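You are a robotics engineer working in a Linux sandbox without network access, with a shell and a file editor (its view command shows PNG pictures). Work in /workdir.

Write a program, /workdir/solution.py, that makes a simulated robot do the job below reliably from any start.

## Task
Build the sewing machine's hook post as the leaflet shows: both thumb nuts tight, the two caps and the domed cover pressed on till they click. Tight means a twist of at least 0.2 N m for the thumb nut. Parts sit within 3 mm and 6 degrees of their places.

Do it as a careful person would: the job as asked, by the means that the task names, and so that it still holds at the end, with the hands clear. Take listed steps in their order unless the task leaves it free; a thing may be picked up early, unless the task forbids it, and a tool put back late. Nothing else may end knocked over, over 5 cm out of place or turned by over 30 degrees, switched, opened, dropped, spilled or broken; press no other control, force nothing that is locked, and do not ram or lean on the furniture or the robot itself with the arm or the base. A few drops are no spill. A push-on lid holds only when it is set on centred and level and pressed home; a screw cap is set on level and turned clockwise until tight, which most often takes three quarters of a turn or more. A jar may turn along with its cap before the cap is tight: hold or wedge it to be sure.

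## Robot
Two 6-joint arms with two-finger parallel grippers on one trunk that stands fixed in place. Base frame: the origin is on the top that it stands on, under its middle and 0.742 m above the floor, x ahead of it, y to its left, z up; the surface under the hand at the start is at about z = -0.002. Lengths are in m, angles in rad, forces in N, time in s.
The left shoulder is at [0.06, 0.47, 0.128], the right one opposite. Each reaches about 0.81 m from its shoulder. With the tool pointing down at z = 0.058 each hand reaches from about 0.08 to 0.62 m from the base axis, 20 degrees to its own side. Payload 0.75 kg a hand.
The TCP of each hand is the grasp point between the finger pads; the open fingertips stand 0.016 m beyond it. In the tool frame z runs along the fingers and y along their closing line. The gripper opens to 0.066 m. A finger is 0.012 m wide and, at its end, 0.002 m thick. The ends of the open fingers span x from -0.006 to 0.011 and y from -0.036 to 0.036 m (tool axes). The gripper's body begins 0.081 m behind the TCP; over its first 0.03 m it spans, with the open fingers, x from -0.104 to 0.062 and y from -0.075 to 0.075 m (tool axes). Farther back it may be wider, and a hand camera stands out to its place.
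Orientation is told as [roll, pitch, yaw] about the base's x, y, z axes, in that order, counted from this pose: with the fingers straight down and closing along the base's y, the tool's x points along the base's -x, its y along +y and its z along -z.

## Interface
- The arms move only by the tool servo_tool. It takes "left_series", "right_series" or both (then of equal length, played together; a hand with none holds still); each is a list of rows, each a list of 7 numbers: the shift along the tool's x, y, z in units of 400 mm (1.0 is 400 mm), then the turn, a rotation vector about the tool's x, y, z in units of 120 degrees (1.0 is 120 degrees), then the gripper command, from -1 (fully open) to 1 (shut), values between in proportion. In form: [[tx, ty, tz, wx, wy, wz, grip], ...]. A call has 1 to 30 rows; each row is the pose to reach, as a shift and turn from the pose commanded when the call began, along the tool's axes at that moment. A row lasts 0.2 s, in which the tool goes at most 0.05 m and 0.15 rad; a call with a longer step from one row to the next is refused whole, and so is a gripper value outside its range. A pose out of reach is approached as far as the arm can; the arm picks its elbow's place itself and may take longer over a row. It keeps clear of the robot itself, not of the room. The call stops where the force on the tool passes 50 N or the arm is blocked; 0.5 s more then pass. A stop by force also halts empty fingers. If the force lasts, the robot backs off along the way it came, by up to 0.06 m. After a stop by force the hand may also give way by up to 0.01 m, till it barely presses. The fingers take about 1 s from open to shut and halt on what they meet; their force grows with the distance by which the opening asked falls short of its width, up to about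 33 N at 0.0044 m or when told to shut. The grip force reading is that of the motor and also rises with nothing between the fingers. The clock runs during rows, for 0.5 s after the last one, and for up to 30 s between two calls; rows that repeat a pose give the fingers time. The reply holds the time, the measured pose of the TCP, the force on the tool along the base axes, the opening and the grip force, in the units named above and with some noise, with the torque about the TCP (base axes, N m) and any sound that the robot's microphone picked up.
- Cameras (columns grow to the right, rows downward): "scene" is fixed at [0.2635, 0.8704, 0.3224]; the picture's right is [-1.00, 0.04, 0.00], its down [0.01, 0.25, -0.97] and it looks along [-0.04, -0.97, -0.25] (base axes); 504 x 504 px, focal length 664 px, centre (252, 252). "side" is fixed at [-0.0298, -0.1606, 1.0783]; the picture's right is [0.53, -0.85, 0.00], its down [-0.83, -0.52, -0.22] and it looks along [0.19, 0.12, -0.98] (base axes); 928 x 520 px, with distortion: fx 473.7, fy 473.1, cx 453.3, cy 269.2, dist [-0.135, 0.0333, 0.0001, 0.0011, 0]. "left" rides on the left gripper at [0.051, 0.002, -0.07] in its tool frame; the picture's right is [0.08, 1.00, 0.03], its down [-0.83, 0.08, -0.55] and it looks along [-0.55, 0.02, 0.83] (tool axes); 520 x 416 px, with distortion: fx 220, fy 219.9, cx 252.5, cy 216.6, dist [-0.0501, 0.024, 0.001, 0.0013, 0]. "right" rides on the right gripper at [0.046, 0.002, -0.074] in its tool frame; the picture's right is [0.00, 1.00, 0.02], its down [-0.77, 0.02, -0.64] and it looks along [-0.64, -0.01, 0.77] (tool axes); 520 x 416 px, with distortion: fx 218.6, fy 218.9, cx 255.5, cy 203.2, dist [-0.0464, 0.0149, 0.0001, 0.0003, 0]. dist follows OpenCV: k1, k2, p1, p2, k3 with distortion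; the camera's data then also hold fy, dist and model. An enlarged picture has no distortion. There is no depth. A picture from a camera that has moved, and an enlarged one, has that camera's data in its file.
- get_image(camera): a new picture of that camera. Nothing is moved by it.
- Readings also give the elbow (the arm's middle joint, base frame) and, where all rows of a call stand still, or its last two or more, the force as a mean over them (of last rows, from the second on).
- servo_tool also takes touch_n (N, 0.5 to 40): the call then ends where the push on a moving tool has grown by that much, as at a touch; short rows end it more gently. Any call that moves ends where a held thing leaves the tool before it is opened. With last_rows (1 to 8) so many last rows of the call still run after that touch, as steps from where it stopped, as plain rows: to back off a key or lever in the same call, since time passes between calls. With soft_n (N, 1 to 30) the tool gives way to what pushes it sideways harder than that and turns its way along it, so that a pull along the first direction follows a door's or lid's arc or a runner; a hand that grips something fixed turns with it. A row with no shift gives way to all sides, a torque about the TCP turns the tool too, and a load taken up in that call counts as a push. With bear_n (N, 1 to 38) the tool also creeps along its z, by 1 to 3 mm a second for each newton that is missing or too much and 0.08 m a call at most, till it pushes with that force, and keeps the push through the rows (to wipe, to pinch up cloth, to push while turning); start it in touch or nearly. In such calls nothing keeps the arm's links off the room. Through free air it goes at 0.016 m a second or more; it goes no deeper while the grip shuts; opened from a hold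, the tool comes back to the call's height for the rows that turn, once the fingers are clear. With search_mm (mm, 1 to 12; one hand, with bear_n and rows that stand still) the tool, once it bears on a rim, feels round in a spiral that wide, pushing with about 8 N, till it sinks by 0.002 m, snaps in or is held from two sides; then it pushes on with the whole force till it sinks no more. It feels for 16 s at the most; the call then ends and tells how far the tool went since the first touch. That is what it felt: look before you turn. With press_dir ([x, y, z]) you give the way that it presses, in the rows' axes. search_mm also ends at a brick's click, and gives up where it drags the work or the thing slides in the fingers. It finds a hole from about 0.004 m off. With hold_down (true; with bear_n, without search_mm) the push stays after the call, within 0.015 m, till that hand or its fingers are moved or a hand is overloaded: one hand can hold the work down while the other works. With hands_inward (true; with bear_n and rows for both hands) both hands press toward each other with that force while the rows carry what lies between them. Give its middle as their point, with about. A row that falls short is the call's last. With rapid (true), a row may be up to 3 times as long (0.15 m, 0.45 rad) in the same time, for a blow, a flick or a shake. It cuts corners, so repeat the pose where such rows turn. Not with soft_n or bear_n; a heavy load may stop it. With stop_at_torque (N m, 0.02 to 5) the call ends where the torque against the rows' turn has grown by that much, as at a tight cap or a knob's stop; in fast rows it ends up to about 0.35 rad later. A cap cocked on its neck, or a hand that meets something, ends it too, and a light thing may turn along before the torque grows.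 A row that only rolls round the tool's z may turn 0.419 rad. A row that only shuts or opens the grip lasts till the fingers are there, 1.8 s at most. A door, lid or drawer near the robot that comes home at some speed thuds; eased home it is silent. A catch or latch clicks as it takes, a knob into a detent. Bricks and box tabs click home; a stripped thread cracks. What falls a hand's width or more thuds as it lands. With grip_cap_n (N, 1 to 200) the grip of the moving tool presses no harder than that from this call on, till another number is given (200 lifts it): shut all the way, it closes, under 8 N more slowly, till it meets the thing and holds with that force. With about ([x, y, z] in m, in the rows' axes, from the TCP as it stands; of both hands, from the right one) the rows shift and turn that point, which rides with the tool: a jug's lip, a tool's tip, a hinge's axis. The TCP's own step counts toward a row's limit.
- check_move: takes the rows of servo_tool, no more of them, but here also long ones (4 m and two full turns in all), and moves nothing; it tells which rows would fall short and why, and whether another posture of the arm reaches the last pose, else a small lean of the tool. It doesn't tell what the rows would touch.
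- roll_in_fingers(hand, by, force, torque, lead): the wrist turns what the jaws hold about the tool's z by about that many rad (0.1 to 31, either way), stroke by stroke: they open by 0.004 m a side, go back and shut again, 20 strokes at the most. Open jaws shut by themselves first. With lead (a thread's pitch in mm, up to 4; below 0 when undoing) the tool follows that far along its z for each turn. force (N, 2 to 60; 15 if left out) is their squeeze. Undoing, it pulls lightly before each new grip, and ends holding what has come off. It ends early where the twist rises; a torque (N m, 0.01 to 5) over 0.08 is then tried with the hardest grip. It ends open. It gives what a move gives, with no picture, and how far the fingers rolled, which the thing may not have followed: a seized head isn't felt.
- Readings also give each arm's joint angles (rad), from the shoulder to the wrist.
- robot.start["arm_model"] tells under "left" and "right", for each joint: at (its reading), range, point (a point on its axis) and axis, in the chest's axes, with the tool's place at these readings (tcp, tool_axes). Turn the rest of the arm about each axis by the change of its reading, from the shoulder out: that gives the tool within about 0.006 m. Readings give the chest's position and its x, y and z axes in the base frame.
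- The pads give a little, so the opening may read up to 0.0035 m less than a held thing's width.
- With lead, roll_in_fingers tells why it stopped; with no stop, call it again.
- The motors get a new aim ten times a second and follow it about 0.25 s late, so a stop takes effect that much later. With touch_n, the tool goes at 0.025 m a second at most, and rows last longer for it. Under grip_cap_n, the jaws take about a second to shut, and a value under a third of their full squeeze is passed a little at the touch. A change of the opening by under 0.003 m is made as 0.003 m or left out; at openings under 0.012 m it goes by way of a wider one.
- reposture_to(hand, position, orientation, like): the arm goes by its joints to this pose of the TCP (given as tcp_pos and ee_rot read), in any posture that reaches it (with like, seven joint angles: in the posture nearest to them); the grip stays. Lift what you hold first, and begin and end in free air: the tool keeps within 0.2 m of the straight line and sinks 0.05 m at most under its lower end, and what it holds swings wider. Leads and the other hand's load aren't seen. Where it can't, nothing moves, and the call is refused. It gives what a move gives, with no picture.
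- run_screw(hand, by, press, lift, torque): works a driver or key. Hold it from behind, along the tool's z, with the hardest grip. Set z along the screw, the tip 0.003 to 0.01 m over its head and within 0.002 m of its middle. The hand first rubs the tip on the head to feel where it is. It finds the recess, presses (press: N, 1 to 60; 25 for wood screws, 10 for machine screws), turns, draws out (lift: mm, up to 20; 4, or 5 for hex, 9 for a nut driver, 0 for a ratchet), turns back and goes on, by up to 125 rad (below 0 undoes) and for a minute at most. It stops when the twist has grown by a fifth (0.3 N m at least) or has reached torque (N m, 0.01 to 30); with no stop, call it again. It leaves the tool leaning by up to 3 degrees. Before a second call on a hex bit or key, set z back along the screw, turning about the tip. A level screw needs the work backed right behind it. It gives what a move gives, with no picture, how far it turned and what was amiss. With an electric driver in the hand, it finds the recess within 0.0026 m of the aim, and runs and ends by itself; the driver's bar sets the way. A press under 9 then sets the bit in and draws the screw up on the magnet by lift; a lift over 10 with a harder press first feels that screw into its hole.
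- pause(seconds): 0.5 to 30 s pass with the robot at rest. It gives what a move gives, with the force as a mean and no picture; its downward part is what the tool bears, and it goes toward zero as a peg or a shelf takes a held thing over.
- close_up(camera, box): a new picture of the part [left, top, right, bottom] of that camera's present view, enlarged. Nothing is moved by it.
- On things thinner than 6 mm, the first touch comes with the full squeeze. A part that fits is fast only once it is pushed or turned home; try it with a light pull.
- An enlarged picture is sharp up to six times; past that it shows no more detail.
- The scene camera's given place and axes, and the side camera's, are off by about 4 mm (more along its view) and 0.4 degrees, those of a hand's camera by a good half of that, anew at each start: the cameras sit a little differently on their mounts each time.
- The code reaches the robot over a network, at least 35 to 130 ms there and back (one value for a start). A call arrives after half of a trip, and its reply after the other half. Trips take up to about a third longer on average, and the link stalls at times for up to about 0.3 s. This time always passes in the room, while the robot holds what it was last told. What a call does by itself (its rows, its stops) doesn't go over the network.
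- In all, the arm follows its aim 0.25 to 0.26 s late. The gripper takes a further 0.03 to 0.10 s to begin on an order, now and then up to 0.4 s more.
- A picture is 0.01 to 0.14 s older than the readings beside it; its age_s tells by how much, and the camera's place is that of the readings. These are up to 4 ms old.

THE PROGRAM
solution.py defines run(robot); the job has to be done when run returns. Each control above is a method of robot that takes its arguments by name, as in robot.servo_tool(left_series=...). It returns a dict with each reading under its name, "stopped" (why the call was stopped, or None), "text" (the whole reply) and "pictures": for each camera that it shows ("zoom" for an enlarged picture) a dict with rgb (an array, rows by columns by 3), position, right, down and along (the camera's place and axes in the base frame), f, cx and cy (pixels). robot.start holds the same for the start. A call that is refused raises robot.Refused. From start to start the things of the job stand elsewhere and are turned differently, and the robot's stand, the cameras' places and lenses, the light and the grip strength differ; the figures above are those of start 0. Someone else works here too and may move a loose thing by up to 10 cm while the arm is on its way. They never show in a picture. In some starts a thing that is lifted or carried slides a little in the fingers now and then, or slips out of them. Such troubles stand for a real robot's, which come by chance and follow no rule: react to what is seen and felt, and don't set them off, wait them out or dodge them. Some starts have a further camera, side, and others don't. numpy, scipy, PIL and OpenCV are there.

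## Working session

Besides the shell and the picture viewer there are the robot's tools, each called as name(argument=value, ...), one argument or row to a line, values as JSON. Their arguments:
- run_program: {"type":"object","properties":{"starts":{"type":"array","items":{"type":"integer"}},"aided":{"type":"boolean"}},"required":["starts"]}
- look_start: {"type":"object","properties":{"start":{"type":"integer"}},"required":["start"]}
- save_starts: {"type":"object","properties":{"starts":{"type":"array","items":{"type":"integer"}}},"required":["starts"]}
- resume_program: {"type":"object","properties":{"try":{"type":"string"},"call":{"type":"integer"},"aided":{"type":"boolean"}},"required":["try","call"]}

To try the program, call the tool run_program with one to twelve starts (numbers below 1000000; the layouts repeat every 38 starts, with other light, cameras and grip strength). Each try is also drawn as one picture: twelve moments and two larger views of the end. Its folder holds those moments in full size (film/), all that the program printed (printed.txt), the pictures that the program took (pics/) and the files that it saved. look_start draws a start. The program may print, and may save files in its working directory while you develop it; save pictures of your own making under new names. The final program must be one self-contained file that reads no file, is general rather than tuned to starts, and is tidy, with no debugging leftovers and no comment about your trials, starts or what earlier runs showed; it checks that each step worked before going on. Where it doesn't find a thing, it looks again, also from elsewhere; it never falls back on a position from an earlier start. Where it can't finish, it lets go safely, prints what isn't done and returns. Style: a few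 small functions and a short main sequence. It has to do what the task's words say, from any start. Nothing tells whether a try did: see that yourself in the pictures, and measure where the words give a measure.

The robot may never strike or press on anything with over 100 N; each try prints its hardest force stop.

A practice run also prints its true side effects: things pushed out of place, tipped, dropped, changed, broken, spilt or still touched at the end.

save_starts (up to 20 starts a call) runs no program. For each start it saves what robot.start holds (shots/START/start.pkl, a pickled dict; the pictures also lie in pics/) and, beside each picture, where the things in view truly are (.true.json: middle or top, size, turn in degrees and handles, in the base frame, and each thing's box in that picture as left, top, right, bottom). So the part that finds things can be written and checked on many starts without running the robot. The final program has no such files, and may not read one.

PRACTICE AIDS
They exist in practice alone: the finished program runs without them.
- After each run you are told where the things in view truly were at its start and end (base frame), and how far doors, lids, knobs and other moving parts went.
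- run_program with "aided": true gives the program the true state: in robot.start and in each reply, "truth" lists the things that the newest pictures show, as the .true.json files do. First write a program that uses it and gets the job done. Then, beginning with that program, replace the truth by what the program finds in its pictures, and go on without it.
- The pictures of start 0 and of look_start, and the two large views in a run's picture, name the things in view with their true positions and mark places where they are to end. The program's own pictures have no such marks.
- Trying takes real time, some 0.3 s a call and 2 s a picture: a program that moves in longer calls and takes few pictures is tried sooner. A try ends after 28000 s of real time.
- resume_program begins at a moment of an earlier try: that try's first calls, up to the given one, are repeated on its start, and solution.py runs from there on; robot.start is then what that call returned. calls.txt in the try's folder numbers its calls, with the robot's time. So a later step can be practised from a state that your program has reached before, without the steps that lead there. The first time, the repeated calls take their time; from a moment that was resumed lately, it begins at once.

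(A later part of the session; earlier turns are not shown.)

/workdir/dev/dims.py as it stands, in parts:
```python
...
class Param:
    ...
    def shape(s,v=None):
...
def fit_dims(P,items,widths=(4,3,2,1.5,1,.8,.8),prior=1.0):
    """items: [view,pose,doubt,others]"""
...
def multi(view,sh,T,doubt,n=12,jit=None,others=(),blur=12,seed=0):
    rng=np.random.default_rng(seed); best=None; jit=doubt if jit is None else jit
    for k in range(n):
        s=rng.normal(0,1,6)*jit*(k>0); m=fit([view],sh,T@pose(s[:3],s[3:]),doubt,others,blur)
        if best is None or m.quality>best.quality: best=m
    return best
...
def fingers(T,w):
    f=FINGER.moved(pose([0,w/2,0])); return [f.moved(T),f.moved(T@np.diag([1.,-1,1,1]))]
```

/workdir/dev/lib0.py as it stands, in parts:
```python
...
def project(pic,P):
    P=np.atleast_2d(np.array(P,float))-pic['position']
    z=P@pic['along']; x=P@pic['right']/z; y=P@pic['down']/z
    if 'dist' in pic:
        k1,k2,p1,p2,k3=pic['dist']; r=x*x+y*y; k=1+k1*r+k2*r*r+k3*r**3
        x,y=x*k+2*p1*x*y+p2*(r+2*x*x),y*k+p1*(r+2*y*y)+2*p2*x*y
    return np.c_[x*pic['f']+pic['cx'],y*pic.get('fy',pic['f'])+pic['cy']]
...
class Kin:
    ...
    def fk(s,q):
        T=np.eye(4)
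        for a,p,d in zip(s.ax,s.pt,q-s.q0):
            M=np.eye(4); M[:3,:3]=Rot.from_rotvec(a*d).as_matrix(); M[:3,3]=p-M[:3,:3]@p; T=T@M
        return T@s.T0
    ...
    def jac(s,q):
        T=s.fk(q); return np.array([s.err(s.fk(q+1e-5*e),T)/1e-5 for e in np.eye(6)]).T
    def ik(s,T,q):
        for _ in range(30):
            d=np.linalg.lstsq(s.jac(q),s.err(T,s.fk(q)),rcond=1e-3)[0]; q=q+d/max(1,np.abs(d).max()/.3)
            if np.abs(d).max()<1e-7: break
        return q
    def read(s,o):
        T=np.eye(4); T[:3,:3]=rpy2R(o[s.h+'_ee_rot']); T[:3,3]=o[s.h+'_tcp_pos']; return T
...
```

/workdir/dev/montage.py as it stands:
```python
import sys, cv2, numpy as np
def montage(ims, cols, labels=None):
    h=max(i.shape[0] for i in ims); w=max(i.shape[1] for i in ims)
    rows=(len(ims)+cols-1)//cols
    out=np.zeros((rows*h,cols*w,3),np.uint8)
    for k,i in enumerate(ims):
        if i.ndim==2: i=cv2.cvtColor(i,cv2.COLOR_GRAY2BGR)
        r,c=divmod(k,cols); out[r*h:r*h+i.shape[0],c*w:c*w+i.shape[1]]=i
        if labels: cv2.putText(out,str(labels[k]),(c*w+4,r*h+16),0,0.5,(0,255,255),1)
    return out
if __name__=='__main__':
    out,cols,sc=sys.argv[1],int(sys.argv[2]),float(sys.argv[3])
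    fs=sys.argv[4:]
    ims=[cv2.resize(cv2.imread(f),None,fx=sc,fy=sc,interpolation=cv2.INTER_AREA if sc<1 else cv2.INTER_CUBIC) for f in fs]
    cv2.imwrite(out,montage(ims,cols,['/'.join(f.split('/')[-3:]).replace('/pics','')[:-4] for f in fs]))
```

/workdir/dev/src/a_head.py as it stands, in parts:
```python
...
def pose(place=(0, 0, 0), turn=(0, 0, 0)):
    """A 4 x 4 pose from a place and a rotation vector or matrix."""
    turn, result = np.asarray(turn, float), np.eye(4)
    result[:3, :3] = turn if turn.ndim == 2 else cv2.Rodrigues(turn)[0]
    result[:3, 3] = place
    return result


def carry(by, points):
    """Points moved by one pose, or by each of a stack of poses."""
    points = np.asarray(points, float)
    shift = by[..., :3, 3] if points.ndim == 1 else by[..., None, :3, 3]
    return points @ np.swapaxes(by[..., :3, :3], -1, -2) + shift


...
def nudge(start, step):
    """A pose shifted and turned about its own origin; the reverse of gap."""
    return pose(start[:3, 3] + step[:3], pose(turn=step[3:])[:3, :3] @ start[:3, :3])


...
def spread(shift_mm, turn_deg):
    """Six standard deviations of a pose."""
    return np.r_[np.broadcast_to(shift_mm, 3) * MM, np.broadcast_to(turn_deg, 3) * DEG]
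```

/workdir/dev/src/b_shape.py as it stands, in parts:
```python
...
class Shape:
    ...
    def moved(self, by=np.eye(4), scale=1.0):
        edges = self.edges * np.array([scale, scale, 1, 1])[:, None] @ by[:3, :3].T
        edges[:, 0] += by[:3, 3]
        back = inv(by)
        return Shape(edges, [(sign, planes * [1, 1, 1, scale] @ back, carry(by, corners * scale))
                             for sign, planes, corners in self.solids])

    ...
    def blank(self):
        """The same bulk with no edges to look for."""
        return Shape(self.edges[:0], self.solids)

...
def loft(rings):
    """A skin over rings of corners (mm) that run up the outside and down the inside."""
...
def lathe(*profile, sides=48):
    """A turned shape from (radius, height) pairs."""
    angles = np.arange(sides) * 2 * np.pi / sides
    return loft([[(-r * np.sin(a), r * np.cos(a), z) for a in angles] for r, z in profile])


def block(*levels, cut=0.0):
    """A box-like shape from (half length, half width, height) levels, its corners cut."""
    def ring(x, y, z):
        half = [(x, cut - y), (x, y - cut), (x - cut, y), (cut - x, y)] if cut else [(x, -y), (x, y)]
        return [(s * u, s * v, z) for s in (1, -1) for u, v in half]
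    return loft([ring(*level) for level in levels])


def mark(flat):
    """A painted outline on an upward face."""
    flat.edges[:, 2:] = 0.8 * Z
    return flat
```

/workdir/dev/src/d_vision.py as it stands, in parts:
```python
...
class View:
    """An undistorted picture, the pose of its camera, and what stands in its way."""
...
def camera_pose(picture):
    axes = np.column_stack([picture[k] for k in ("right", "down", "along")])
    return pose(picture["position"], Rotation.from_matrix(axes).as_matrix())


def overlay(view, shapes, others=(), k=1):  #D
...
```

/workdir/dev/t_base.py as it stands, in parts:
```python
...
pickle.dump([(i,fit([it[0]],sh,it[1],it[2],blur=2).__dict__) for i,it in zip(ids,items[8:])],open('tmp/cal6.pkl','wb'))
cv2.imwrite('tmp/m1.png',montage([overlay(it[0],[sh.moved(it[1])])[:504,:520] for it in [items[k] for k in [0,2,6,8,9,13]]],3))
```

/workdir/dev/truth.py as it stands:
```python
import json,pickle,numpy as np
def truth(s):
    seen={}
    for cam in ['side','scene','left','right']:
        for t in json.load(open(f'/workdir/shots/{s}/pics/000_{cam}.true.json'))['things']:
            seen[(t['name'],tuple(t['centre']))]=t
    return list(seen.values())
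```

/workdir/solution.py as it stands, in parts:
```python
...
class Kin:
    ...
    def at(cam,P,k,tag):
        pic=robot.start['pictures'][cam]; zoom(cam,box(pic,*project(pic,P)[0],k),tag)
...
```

```bash
cd /workdir; cat > dev/t_cal3.py <<'E'
exec(open('/workdir/dev/dims.py').read())
from lib0 import Kin
out,st=pickle.load(open('runs/006_start6/z.pkl','rb')); out+=pickle.load(open('runs/007_start6/z.pkl','rb'))[0]
KK={h:Kin(st,h) for h in ['left','right']}
off={'left':np.array([4.6,-13.1,17.5,3.8,-42.3,-17.4])*1e-3,'right':np.array([-11,27.1,-29.7,-17.1,38.2,79.4])*1e-3}
sh=block((134.5,44.5,0),(134.5,44.5,7)).blank()+block((108,38,7),(108,38,29),cut=8)+lathe((8.2,28.3),(8.2,10)).at((19,0,0),(-19,0,0))+lathe((9,29),(8.2,28.3)).blank().at((19,0,0),(-19,0,0))+lathe((3,29),(3,47.5),(2,49.1)).at((82,0,0),(-82,0,0))+mark(block((16.52,3.74,29))).at((28.44,-31.71,0))+lathe((5.32,7),(5.32,11.1),sides=6).at((122,28,0),(-122,28,0),(122,-28,0),(-122,-28,0))
sh=sh.moved(scale=.984)
B0=pose([0.255,0.0995,-0.008],[0,0,-93.2*DEG]); obs=[]; prev={}
for c,t,p,o in out:
    if t!='cal': continue
    K=KK[c]; mount=inv(K.read(st))@camera_pose(st['pictures'][c]); q=K.ik(camera_pose(p)@inv(mount),K.q(o)); T=K.fk(q+off[c])
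    v=View(p,T@mount,fingers(T,.066)); m=multi(v,sh,B0,spread(10,1),4,spread(2,.3))
    if m.quality<.65: print('bad',m.quality); continue
    if norm(q-prev.get(c,0))>.05: d=np.sign(q-prev.get(c,q))
    prev[c]=q; r=T[:3,:3]@[-0.01,0,-0.11]; tau=K.jac(q).T@np.r_[0,0,-1,np.cross(r,[0,0,-1])]
    W=np.linalg.cholesky(inv(inv(m.information)+np.diag(spread(.2,.05)**2))).T
    obs.append((c,q,mount,inv(v.camera)@m.pose,W,d,tau))
pickle.dump(obs,open('tmp/obs.pkl','wb'))
def fkb(K,Q,links):
    T=np.tile(np.eye(4),(len(Q),1,1))
    for a,p,d,l in zip(K.ax,K.pt,(Q-K.q0).T,links):
        M=np.tile(np.eye(4),(len(Q),1,1)); M[:,:3,:3]=Rotation.from_rotvec(d[:,None]*a).as_matrix(); M[:,:3,3]=p-M[:,:3,:3]@p+l; T=T@M
    return T@K.T0
G={c:[np.array(x) for x in zip(*[o[1:] for o in obs if o[0]==c])] for c in KK}
sig=dict(sag=.05,back=.005,gain=.01,h1=.01,h2=.005,link=.001,tilt=.005)
for use in [[],['sag'],['gain'],['link'],['tilt'],['sag','back'],['sag','back','gain'],['sag','back','link'],['sag','back','tilt'],['sag','back','h1'],['sag','back','h2'],list(sig)]:
    sd=np.concatenate([[.05]*6,spread(2,.25)]+[[sig[k]*(k in use)]*n for k,n in [('sag',6),('back',6),('gain',6),('h1',12),('h2',12),('link',18),('tilt',6)]]); on=sd>0; n=on.sum()
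    def res(x,raw=False):
        B=nudge(B0,np.r_[x[:3],0,0,x[3]]*1e-3); R=[]; Ys=[]
        for k,c in enumerate(KK):
            q,mount,rel,W,d,tau=G[c]; y=sd.copy(); y[on]*=x[5+k*n:5+k*n+n]; y=y.reshape(-1,6); Ys.append(y)
            dq=y[0]+y[2]*tau+y[3]*d+y[4]*(q-[.7,.3,1.2,0,1.5,0])+y[5]*np.sin(q)+y[6]*np.cos(q)+y[7]*np.sin(2*q)+y[8]*np.cos(2*q)
            r=rel.copy(); r[:,:3,3]*=1+x[4]*1e-3; S=pose(KK[c].pt[0])
            E=inv(B)@S@pose(turn=y[12,:3])@inv(S)@fkb(KK[c],q+dq,y[9:12].reshape(6,3))@mount@pose(y[1,:3],y[1,3:])@r
            e=np.c_[E[:,:3,3],Rotation.from_matrix(E[:,:3,:3]).as_rotvec()]; R.append(e if raw else np.einsum('nij,nj->ni',W,e))
        return (np.concatenate(R),np.hstack(Ys)) if raw else np.r_[np.concatenate(R).ravel(),x[5:]]
    S=least_squares(res,np.zeros(5+2*n),max_nfev=12); e,y=res(S.x,True); print(use,round(S.cost),'rms',np.median(abs(e),0)*1.48e3,'base',S.x[:5])
    if len(use) in(2,7): print((y[np.abs(y).sum(1)>0]*1e3).round(1))
E
time python3 dev/t_cal3.py
```

```text
[] 1240 rms [0.38 0.31 0.55 2.84 1.86 0.76] base [-2.79 -2.43 -1.72  2.94 -1.29]
['sag'] 1171 rms [0.4  0.31 0.47 3.65 1.9  0.79] base [-3.18 -2.51 -2.49  3.05 -1.44]
['gain'] 1118 rms [0.39 0.3  0.51 3.69 2.15 0.87] base [-3.59 -2.73 -1.62  2.89 -1.39]
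['link'] 956 rms [0.4  0.29 0.51 3.69 1.91 0.77] base [-3.81 -3.72 -0.6   1.78 -4.04]
['tilt'] 1164 rms [0.38 0.25 0.52 3.55 2.09 0.8 ] base [-2.91 -2.52 -2.79  2.97 -2.12]
['sag', 'back'] 1137 rms [0.36 0.31 0.48 3.49 1.86 0.67] base [-3.3  -2.39 -2.6   2.99 -1.41]
[[  7.4  -2.7   8.7  12.9 -38.8 -10.2  -7.6   0.8   4.2 -14.4  29.6  77.1]
 [  0.6  -1.5  -0.2   3.6   2.    1.   -0.3   0.3   3.8  -2.5  -3.3  -1.5]
 [ -0.    3.7  -0.6  21.6   5.3   9.2   0.    5.  -15.9  24.   20.   -5.2]
 [  0.5   0.2   0.1   0.4  -0.    0.1   0.2   0.4   0.1  -0.   -0.1   0. ]]
['sag', 'back', 'gain'] 736 rms [0.34 0.25 0.49 3.62 1.79 0.71] base [-3.4  -2.78 -2.69  3.23 -1.57]
['sag', 'back', 'link'] 871 rms [0.37 0.33 0.49 3.48 1.61 0.81] base [-3.73 -3.52  0.23  2.04 -3.17]
['sag', 'back', 'tilt'] 1105 rms [0.38 0.28 0.49 3.93 1.95 0.63] base [-3.34 -2.28 -2.45  3.15 -2.04]
['sag', 'back', 'h1'] 619 rms [0.33 0.23 0.47 4.5  1.57 0.84] base [-3.35 -2.54 -2.75  3.6  -0.82]
['sag', 'back', 'h2'] 571 rms [0.36 0.23 0.35 3.88 1.61 1.07] base [-3.6  -2.12 -3.09  2.83  1.8 ]
['sag', 'back', 'gain', 'h1', 'h2', 'link', 'tilt'] 245 rms [0.2  0.18 0.23 3.8  1.34 0.71] base [-3.19 -3.76 -2.34  2.37 -1.06]
[[  6.6  -5.7  -2.9  13.3 -41.8  -9.3  -4.8  10.1  14.4 -12.3  28.6  74.4]
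 [  0.7  -1.4  -0.4   3.6   1.9   0.9  -0.1   1.4   2.3  -3.6  -3.3  -1.6]
 [  0.    3.1  12.8  17.3   8.5 -11.4  -0.   -0.6  40.7  42.6  25.4  -8. ]
 [  0.3   0.1   0.1   0.2  -0.1  -0.   -0.1  -0.2  -0.2   0.   -0.1  -0.4]
 [  4.5   3.    0.8   2.3   1.5   0.7  -0.7   1.6 -12.1   2.4   0.2  -2.2]
 [  0.9  -0.5   8.3   1.5   1.7  -1.1  -2.9   1.6 -36.9   0.8  -0.1   1.6]
 [ -1.2   2.9   2.3  -0.2  -0.8  -0.2  -5.   -7.3  -7.6  -2.9  -1.    3.3]
 [  2.1  -2.8  -0.4  -1.1   0.4   0.6   2.7  -0.8  -5.2  -1.   -0.8   1. ]
 [  2.8  -0.    2.7   1.   -0.1   0.3   1.2   0.9 -11.9   1.1  -0.1  -1.5]
 [ -0.    0.2   0.2   0.1   0.1   0.2   0.   -0.2  -0.2  -0.1  -0.2  -0.2]
 [  0.1  -0.    0.3   0.1   0.    0.2  -0.3  -0.4  -1.   -0.5  -0.7   0.9]
 [  0.1  -0.1  -0.3   0.2  -0.2  -0.1  -0.5  -0.6   0.1   0.5   0.6  -0.3]
 [  4.1   1.1  -0.1  -0.   -0.   -0.   -2.3   1.4  -0.    0.    0.    0. ]]
real	0m15.346s
user	0m19.352s
sys	0m0.100s
```

```bash
cd /workdir
cat > dev/t_grip.py <<'E'
exec(open('/workdir/dev/dims.py').read())
from lib0 import Kin,project
out,st=pickle.load(open('runs/007_start6/z.pkl','rb')); K=Kin(st,'left'); off=np.array([7.4,-2.7,8.7,12.9,-38.8,-10.2])*1e-3
def rect(p,T,ax,xr,yr,k):
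    u,v=np.meshgrid(np.arange(xr[0],xr[1],1/k),np.arange(yr[0],yr[1],1/k))
    P=carry(T,(u[...,None]*ax+v[...,None]*Z).reshape(-1,3)*1e-3)
    uv=project(p,P).reshape(*u.shape,2).astype(np.float32)
    im=cv2.remap(p['rgb'][...,::-1],uv[...,0],uv[...,1],cv2.INTER_CUBIC); im=(255*(im/255.)**.5).astype(np.uint8); g=im.copy()
    for x in range(xr[0],xr[1],10):
        cv2.line(g,(int((x-xr[0])*k),0),(int((x-xr[0])*k),9999),(0,0,255),1); x%20 or cv2.putText(im,str(x),(int((x-xr[0])*k),10),0,.4,(0,0,0))
    for y in range(yr[0],yr[1],10):
        cv2.line(g,(0,int((y-yr[0])*k)),(9999,int((y-yr[0])*k)),(0,0,255),1); cv2.putText(im,str(y),(0,int((y-yr[0])*k)),0,.4,(0,0,0))
    return cv2.addWeighted(im,.75,g,.25,0)
ims=[]
for i,ax,xr in [(0,Y,(-90,90)),(2,X,(-120,80))]:
    c,t,p,o=out[i]; T=K.fk(K.q(o)+off); ims.append(rect(p,T,ax,xr,(-240,30),3.5))
cv2.imwrite('tmp/m1.png',np.hstack(ims))
E
python3 dev/t_grip.py
```

```text
(no output)
```

View /workdir/tmp/m1.png

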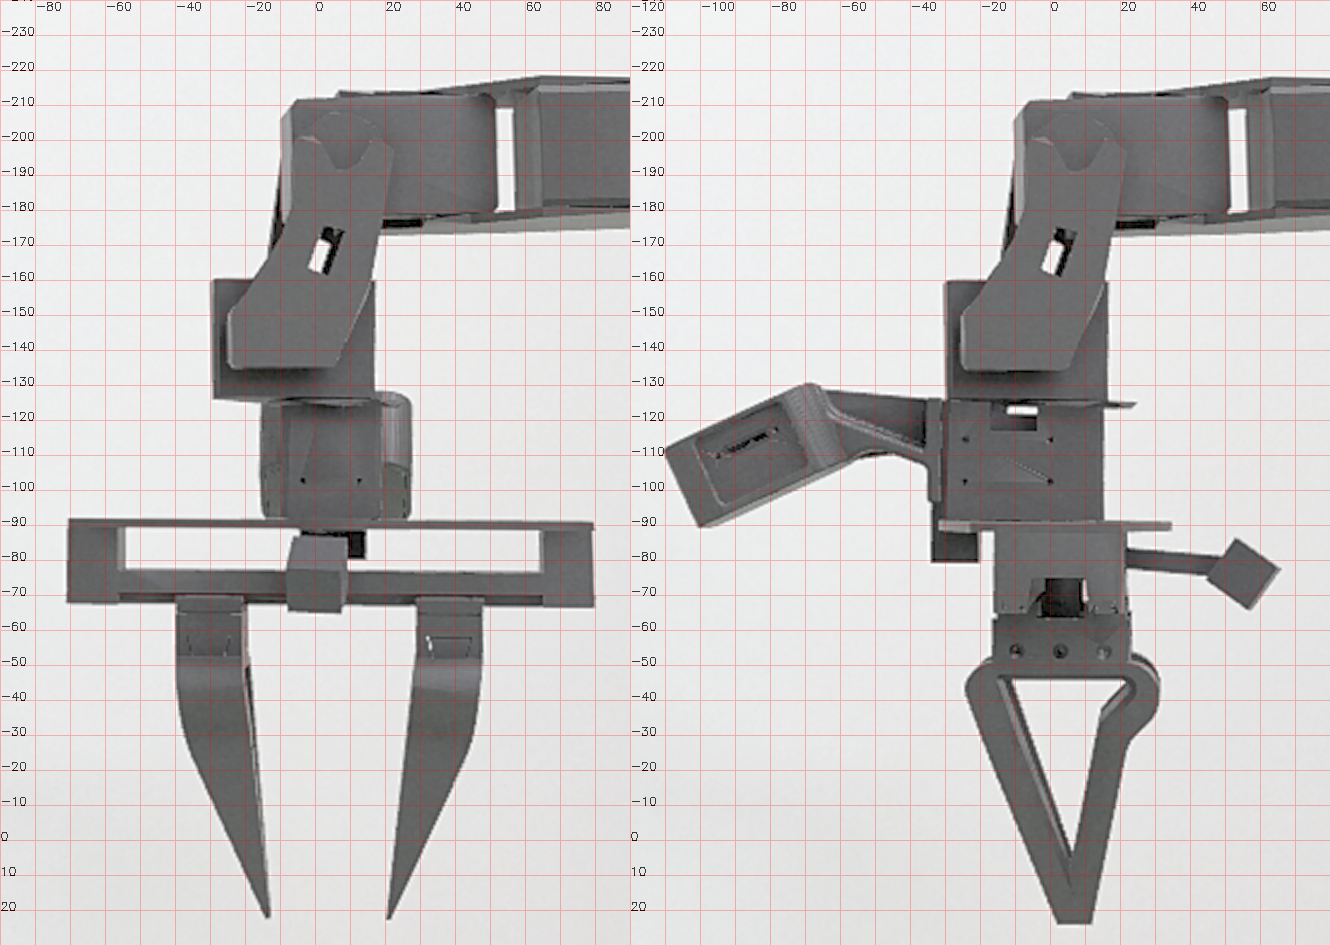

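```bash
cd /workdir
cat > dev/t_top.py <<'E'
exec(open('/workdir/dev/dims.py').read())
from lib0 import project
from truth import truth
ims=[]
for s in map(int,sys.argv[1:]):
    st=pickle.load(open(f'shots/{s}/start.pkl','rb')); p=st['pictures']['side']; z=[t for t in truth(s) if t['name']=='post column'][0]['foot_top_z'][0]
    y,x=np.meshgrid(np.arange(750,-750,-2.),np.arange(850,-250,-2.))
    uv=project(p,np.c_[x.ravel()*1e-3,y.ravel()*1e-3,0*x.ravel()+z]).reshape(*x.shape,2).astype(np.float32)
    im=cv2.remap(p['rgb'][...,::-1],uv[...,0],uv[...,1],cv2.INTER_CUBIC); im=(255*(im/255.)**.7).astype(np.uint8); g=im.copy()
    for v in range(-700,800,100): cv2.line(g,((750-v)//2,0),((750-v)//2,999),(0,0,255)); cv2.putText(im,str(v),((750-v)//2,10),0,.35,0); cv2.line(g,(0,(850-v)//2),(999,(850-v)//2),(0,0,255)); cv2.putText(im,str(v),(0,(850-v)//2),0,.35,0)
    ims.append(cv2.addWeighted(im,.75,g,.25,0))
cv2.imwrite('tmp/m1.png',montage(ims,2))
E
python3 dev/t_top.py 0 2 3 5; python3 - <<'E'
import sys; sys.path.insert(0,'/workdir/dev')
from truth import *
for s in range(38):
    for t in truth(s):
        if t['name']=='leaflet': print(s,t['centre'],t['size'],t['yaw'],[round(u['size'][0]/.194,3) for u in truth(s) if u['name']=='post column'])
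E
```

```text
0 [0.526, 0.011, 0.124] [0.4, 0.183, 0.253] -77.0 [1.067]
4 [0.524, 0.032, 0.12] [0.397, 0.182, 0.251] -80.0 [1.072]
6 [0.529, 0.088, 0.13] [0.437, 0.2, 0.276] -92.0 [0.985]
27 [0.559, -0.066, 0.135] [0.442, 0.203, 0.279] -104.0 [1.026]
29 [0.578, 0.078, 0.117] [0.401, 0.184, 0.253] -86.0 [0.969]
31 [0.601, 0.078, 0.133] [0.445, 0.204, 0.281] -84.0 [1.072]
32 [0.517, -0.008, 0.122] [0.409, 0.188, 0.258] -78.0 [0.974]
```

View /workdir/tmp/m1.png

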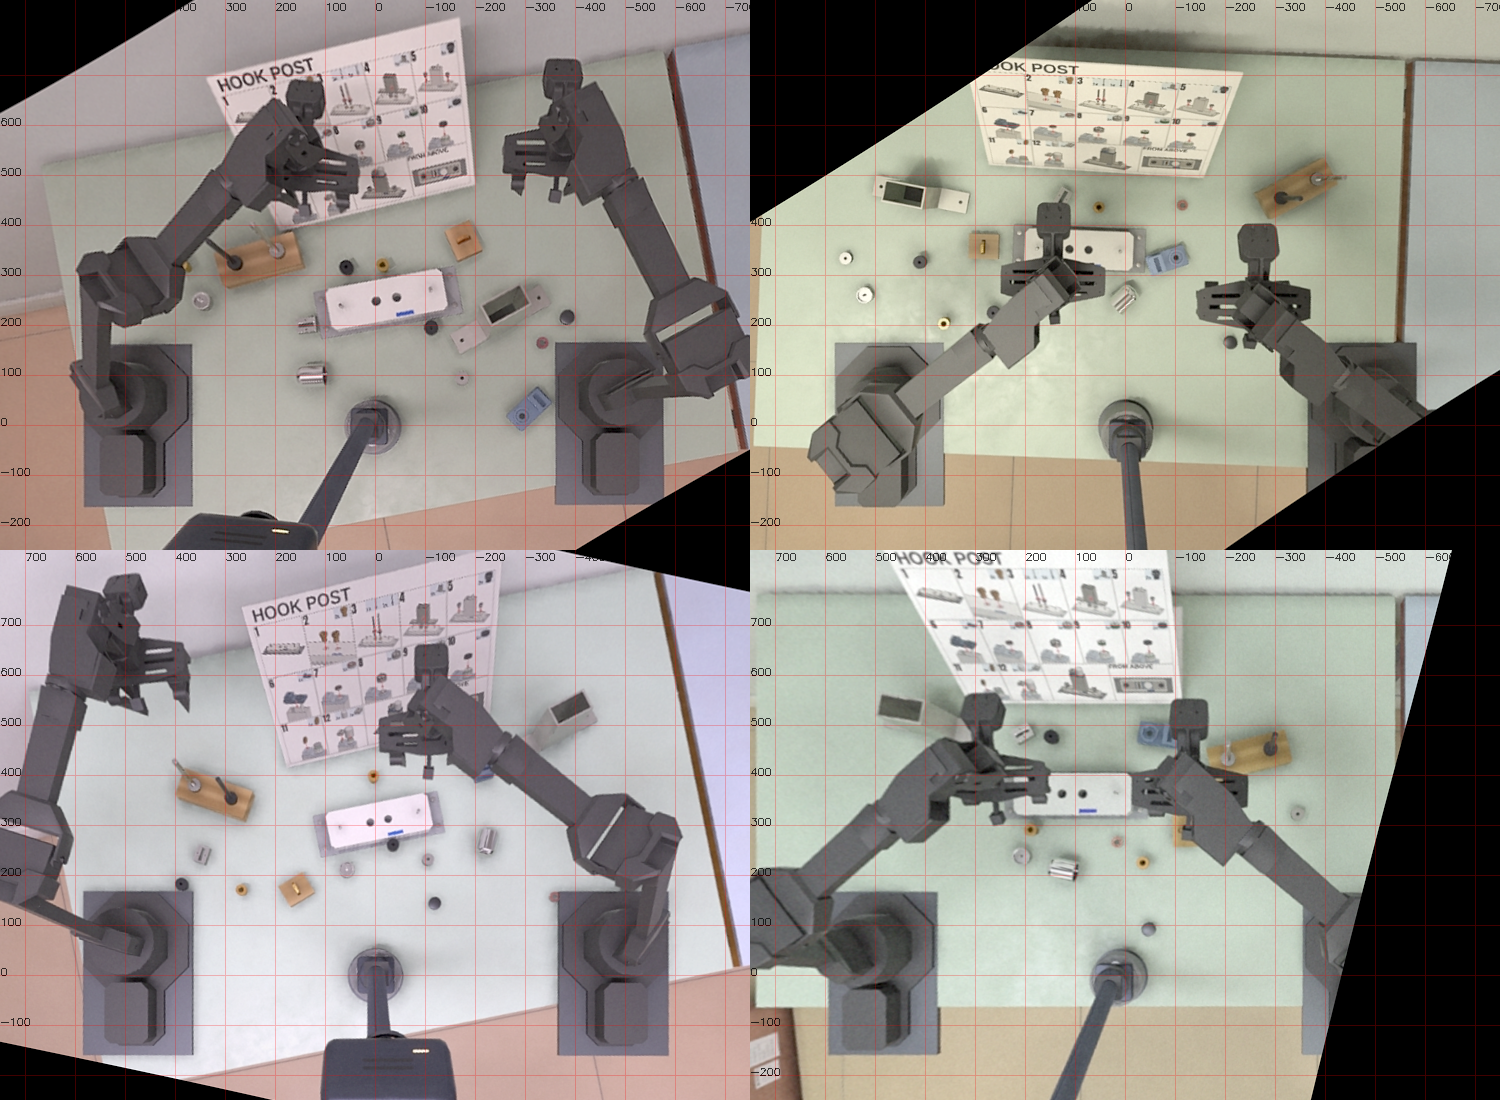

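```bash
cd /workdir
cat > dev/t_fing.py <<'E'
exec(open('/workdir/dev/dims.py').read())
from lib0 import Kin
def undist(p):
    K=np.array([[p['f'],0,p['cx']-.5],[0,p['fy'],p['cy']-.5],[0,0,1]]); K2=K.copy(); K2[1,1]=p['f']
    return dict(p,rgb=cv2.undistort(p['rgb'],K,p['dist'],None,K2))
def pair(f,w=66):
    f=f.moved(pose([0,w/2e3,0])); return f+f.moved(np.diag([1.,-1,1,1]))
def fin(a,b,c,d,e,f,g,h,i):
    return loft([[(d,f,-20),(d,g,-20),(e,h,-20),(e,i,-20)],[(a,0,16),(a,c,16),(b,c,16),(b,0,16)]])
P=Param("pair(fin(<8.3>,<-1.5>,<1.2>,<15>,<-16.5>,<3.7>,<18.5>,<18.5>,<3.7>))")
sh=P.shape(); items=[]
for s in range(38):
    st=pickle.load(open(f'shots/{s}/start.pkl','rb'))
    for h in ['left','right']:
        p=undist(st['pictures'][h]); T=Kin(st,h).read(st); v=View(p,inv(T)@camera_pose(p))
        m=multi(v,sh,np.eye(4),spread(2,.25),4,blur=8); items.append([v,m.pose,spread(2,.25),[]])
fit_dims(P,items,prior=2)
G=np.array([gap(it[1],np.eye(4)) for it in items])*1e3; print(G.mean(0),G.std(0))
out,st=pickle.load(open('runs/007_start6/z.pkl','rb')); c,t,p,o=[x for x in out if x[1]=='fingers'][1]
v=View(p,inv(Kin(st,c).read(o))@camera_pose(p)); sh=P.shape(); m=multi(v,sh,np.eye(4),spread(2,.25),4,blur=8); print(gap(m.pose,np.eye(4))*1e3,m.quality)
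cv2.imwrite('tmp/m1.png',montage([overlay(v,[sh.moved(m.pose)]),overlay(items[3][0],[sh.moved(items[3][1])])],2))
E
python3 dev/t_fing.py
```

```text
quality [0.46 0.5  0.51 0.57] 76
pair(fin(8.05,-2.01,1.29,15.38,-14.67,2.72,16.44,19.49,3.33))
[ 0.99  0.61 -0.56 -0.43 -3.97  0.01] [2.32 1.31 2.57 3.75 2.11 2.45]
[-1.24 -0.94 -0.28  4.21 -3.24  1.83] 0.84650943332513
```

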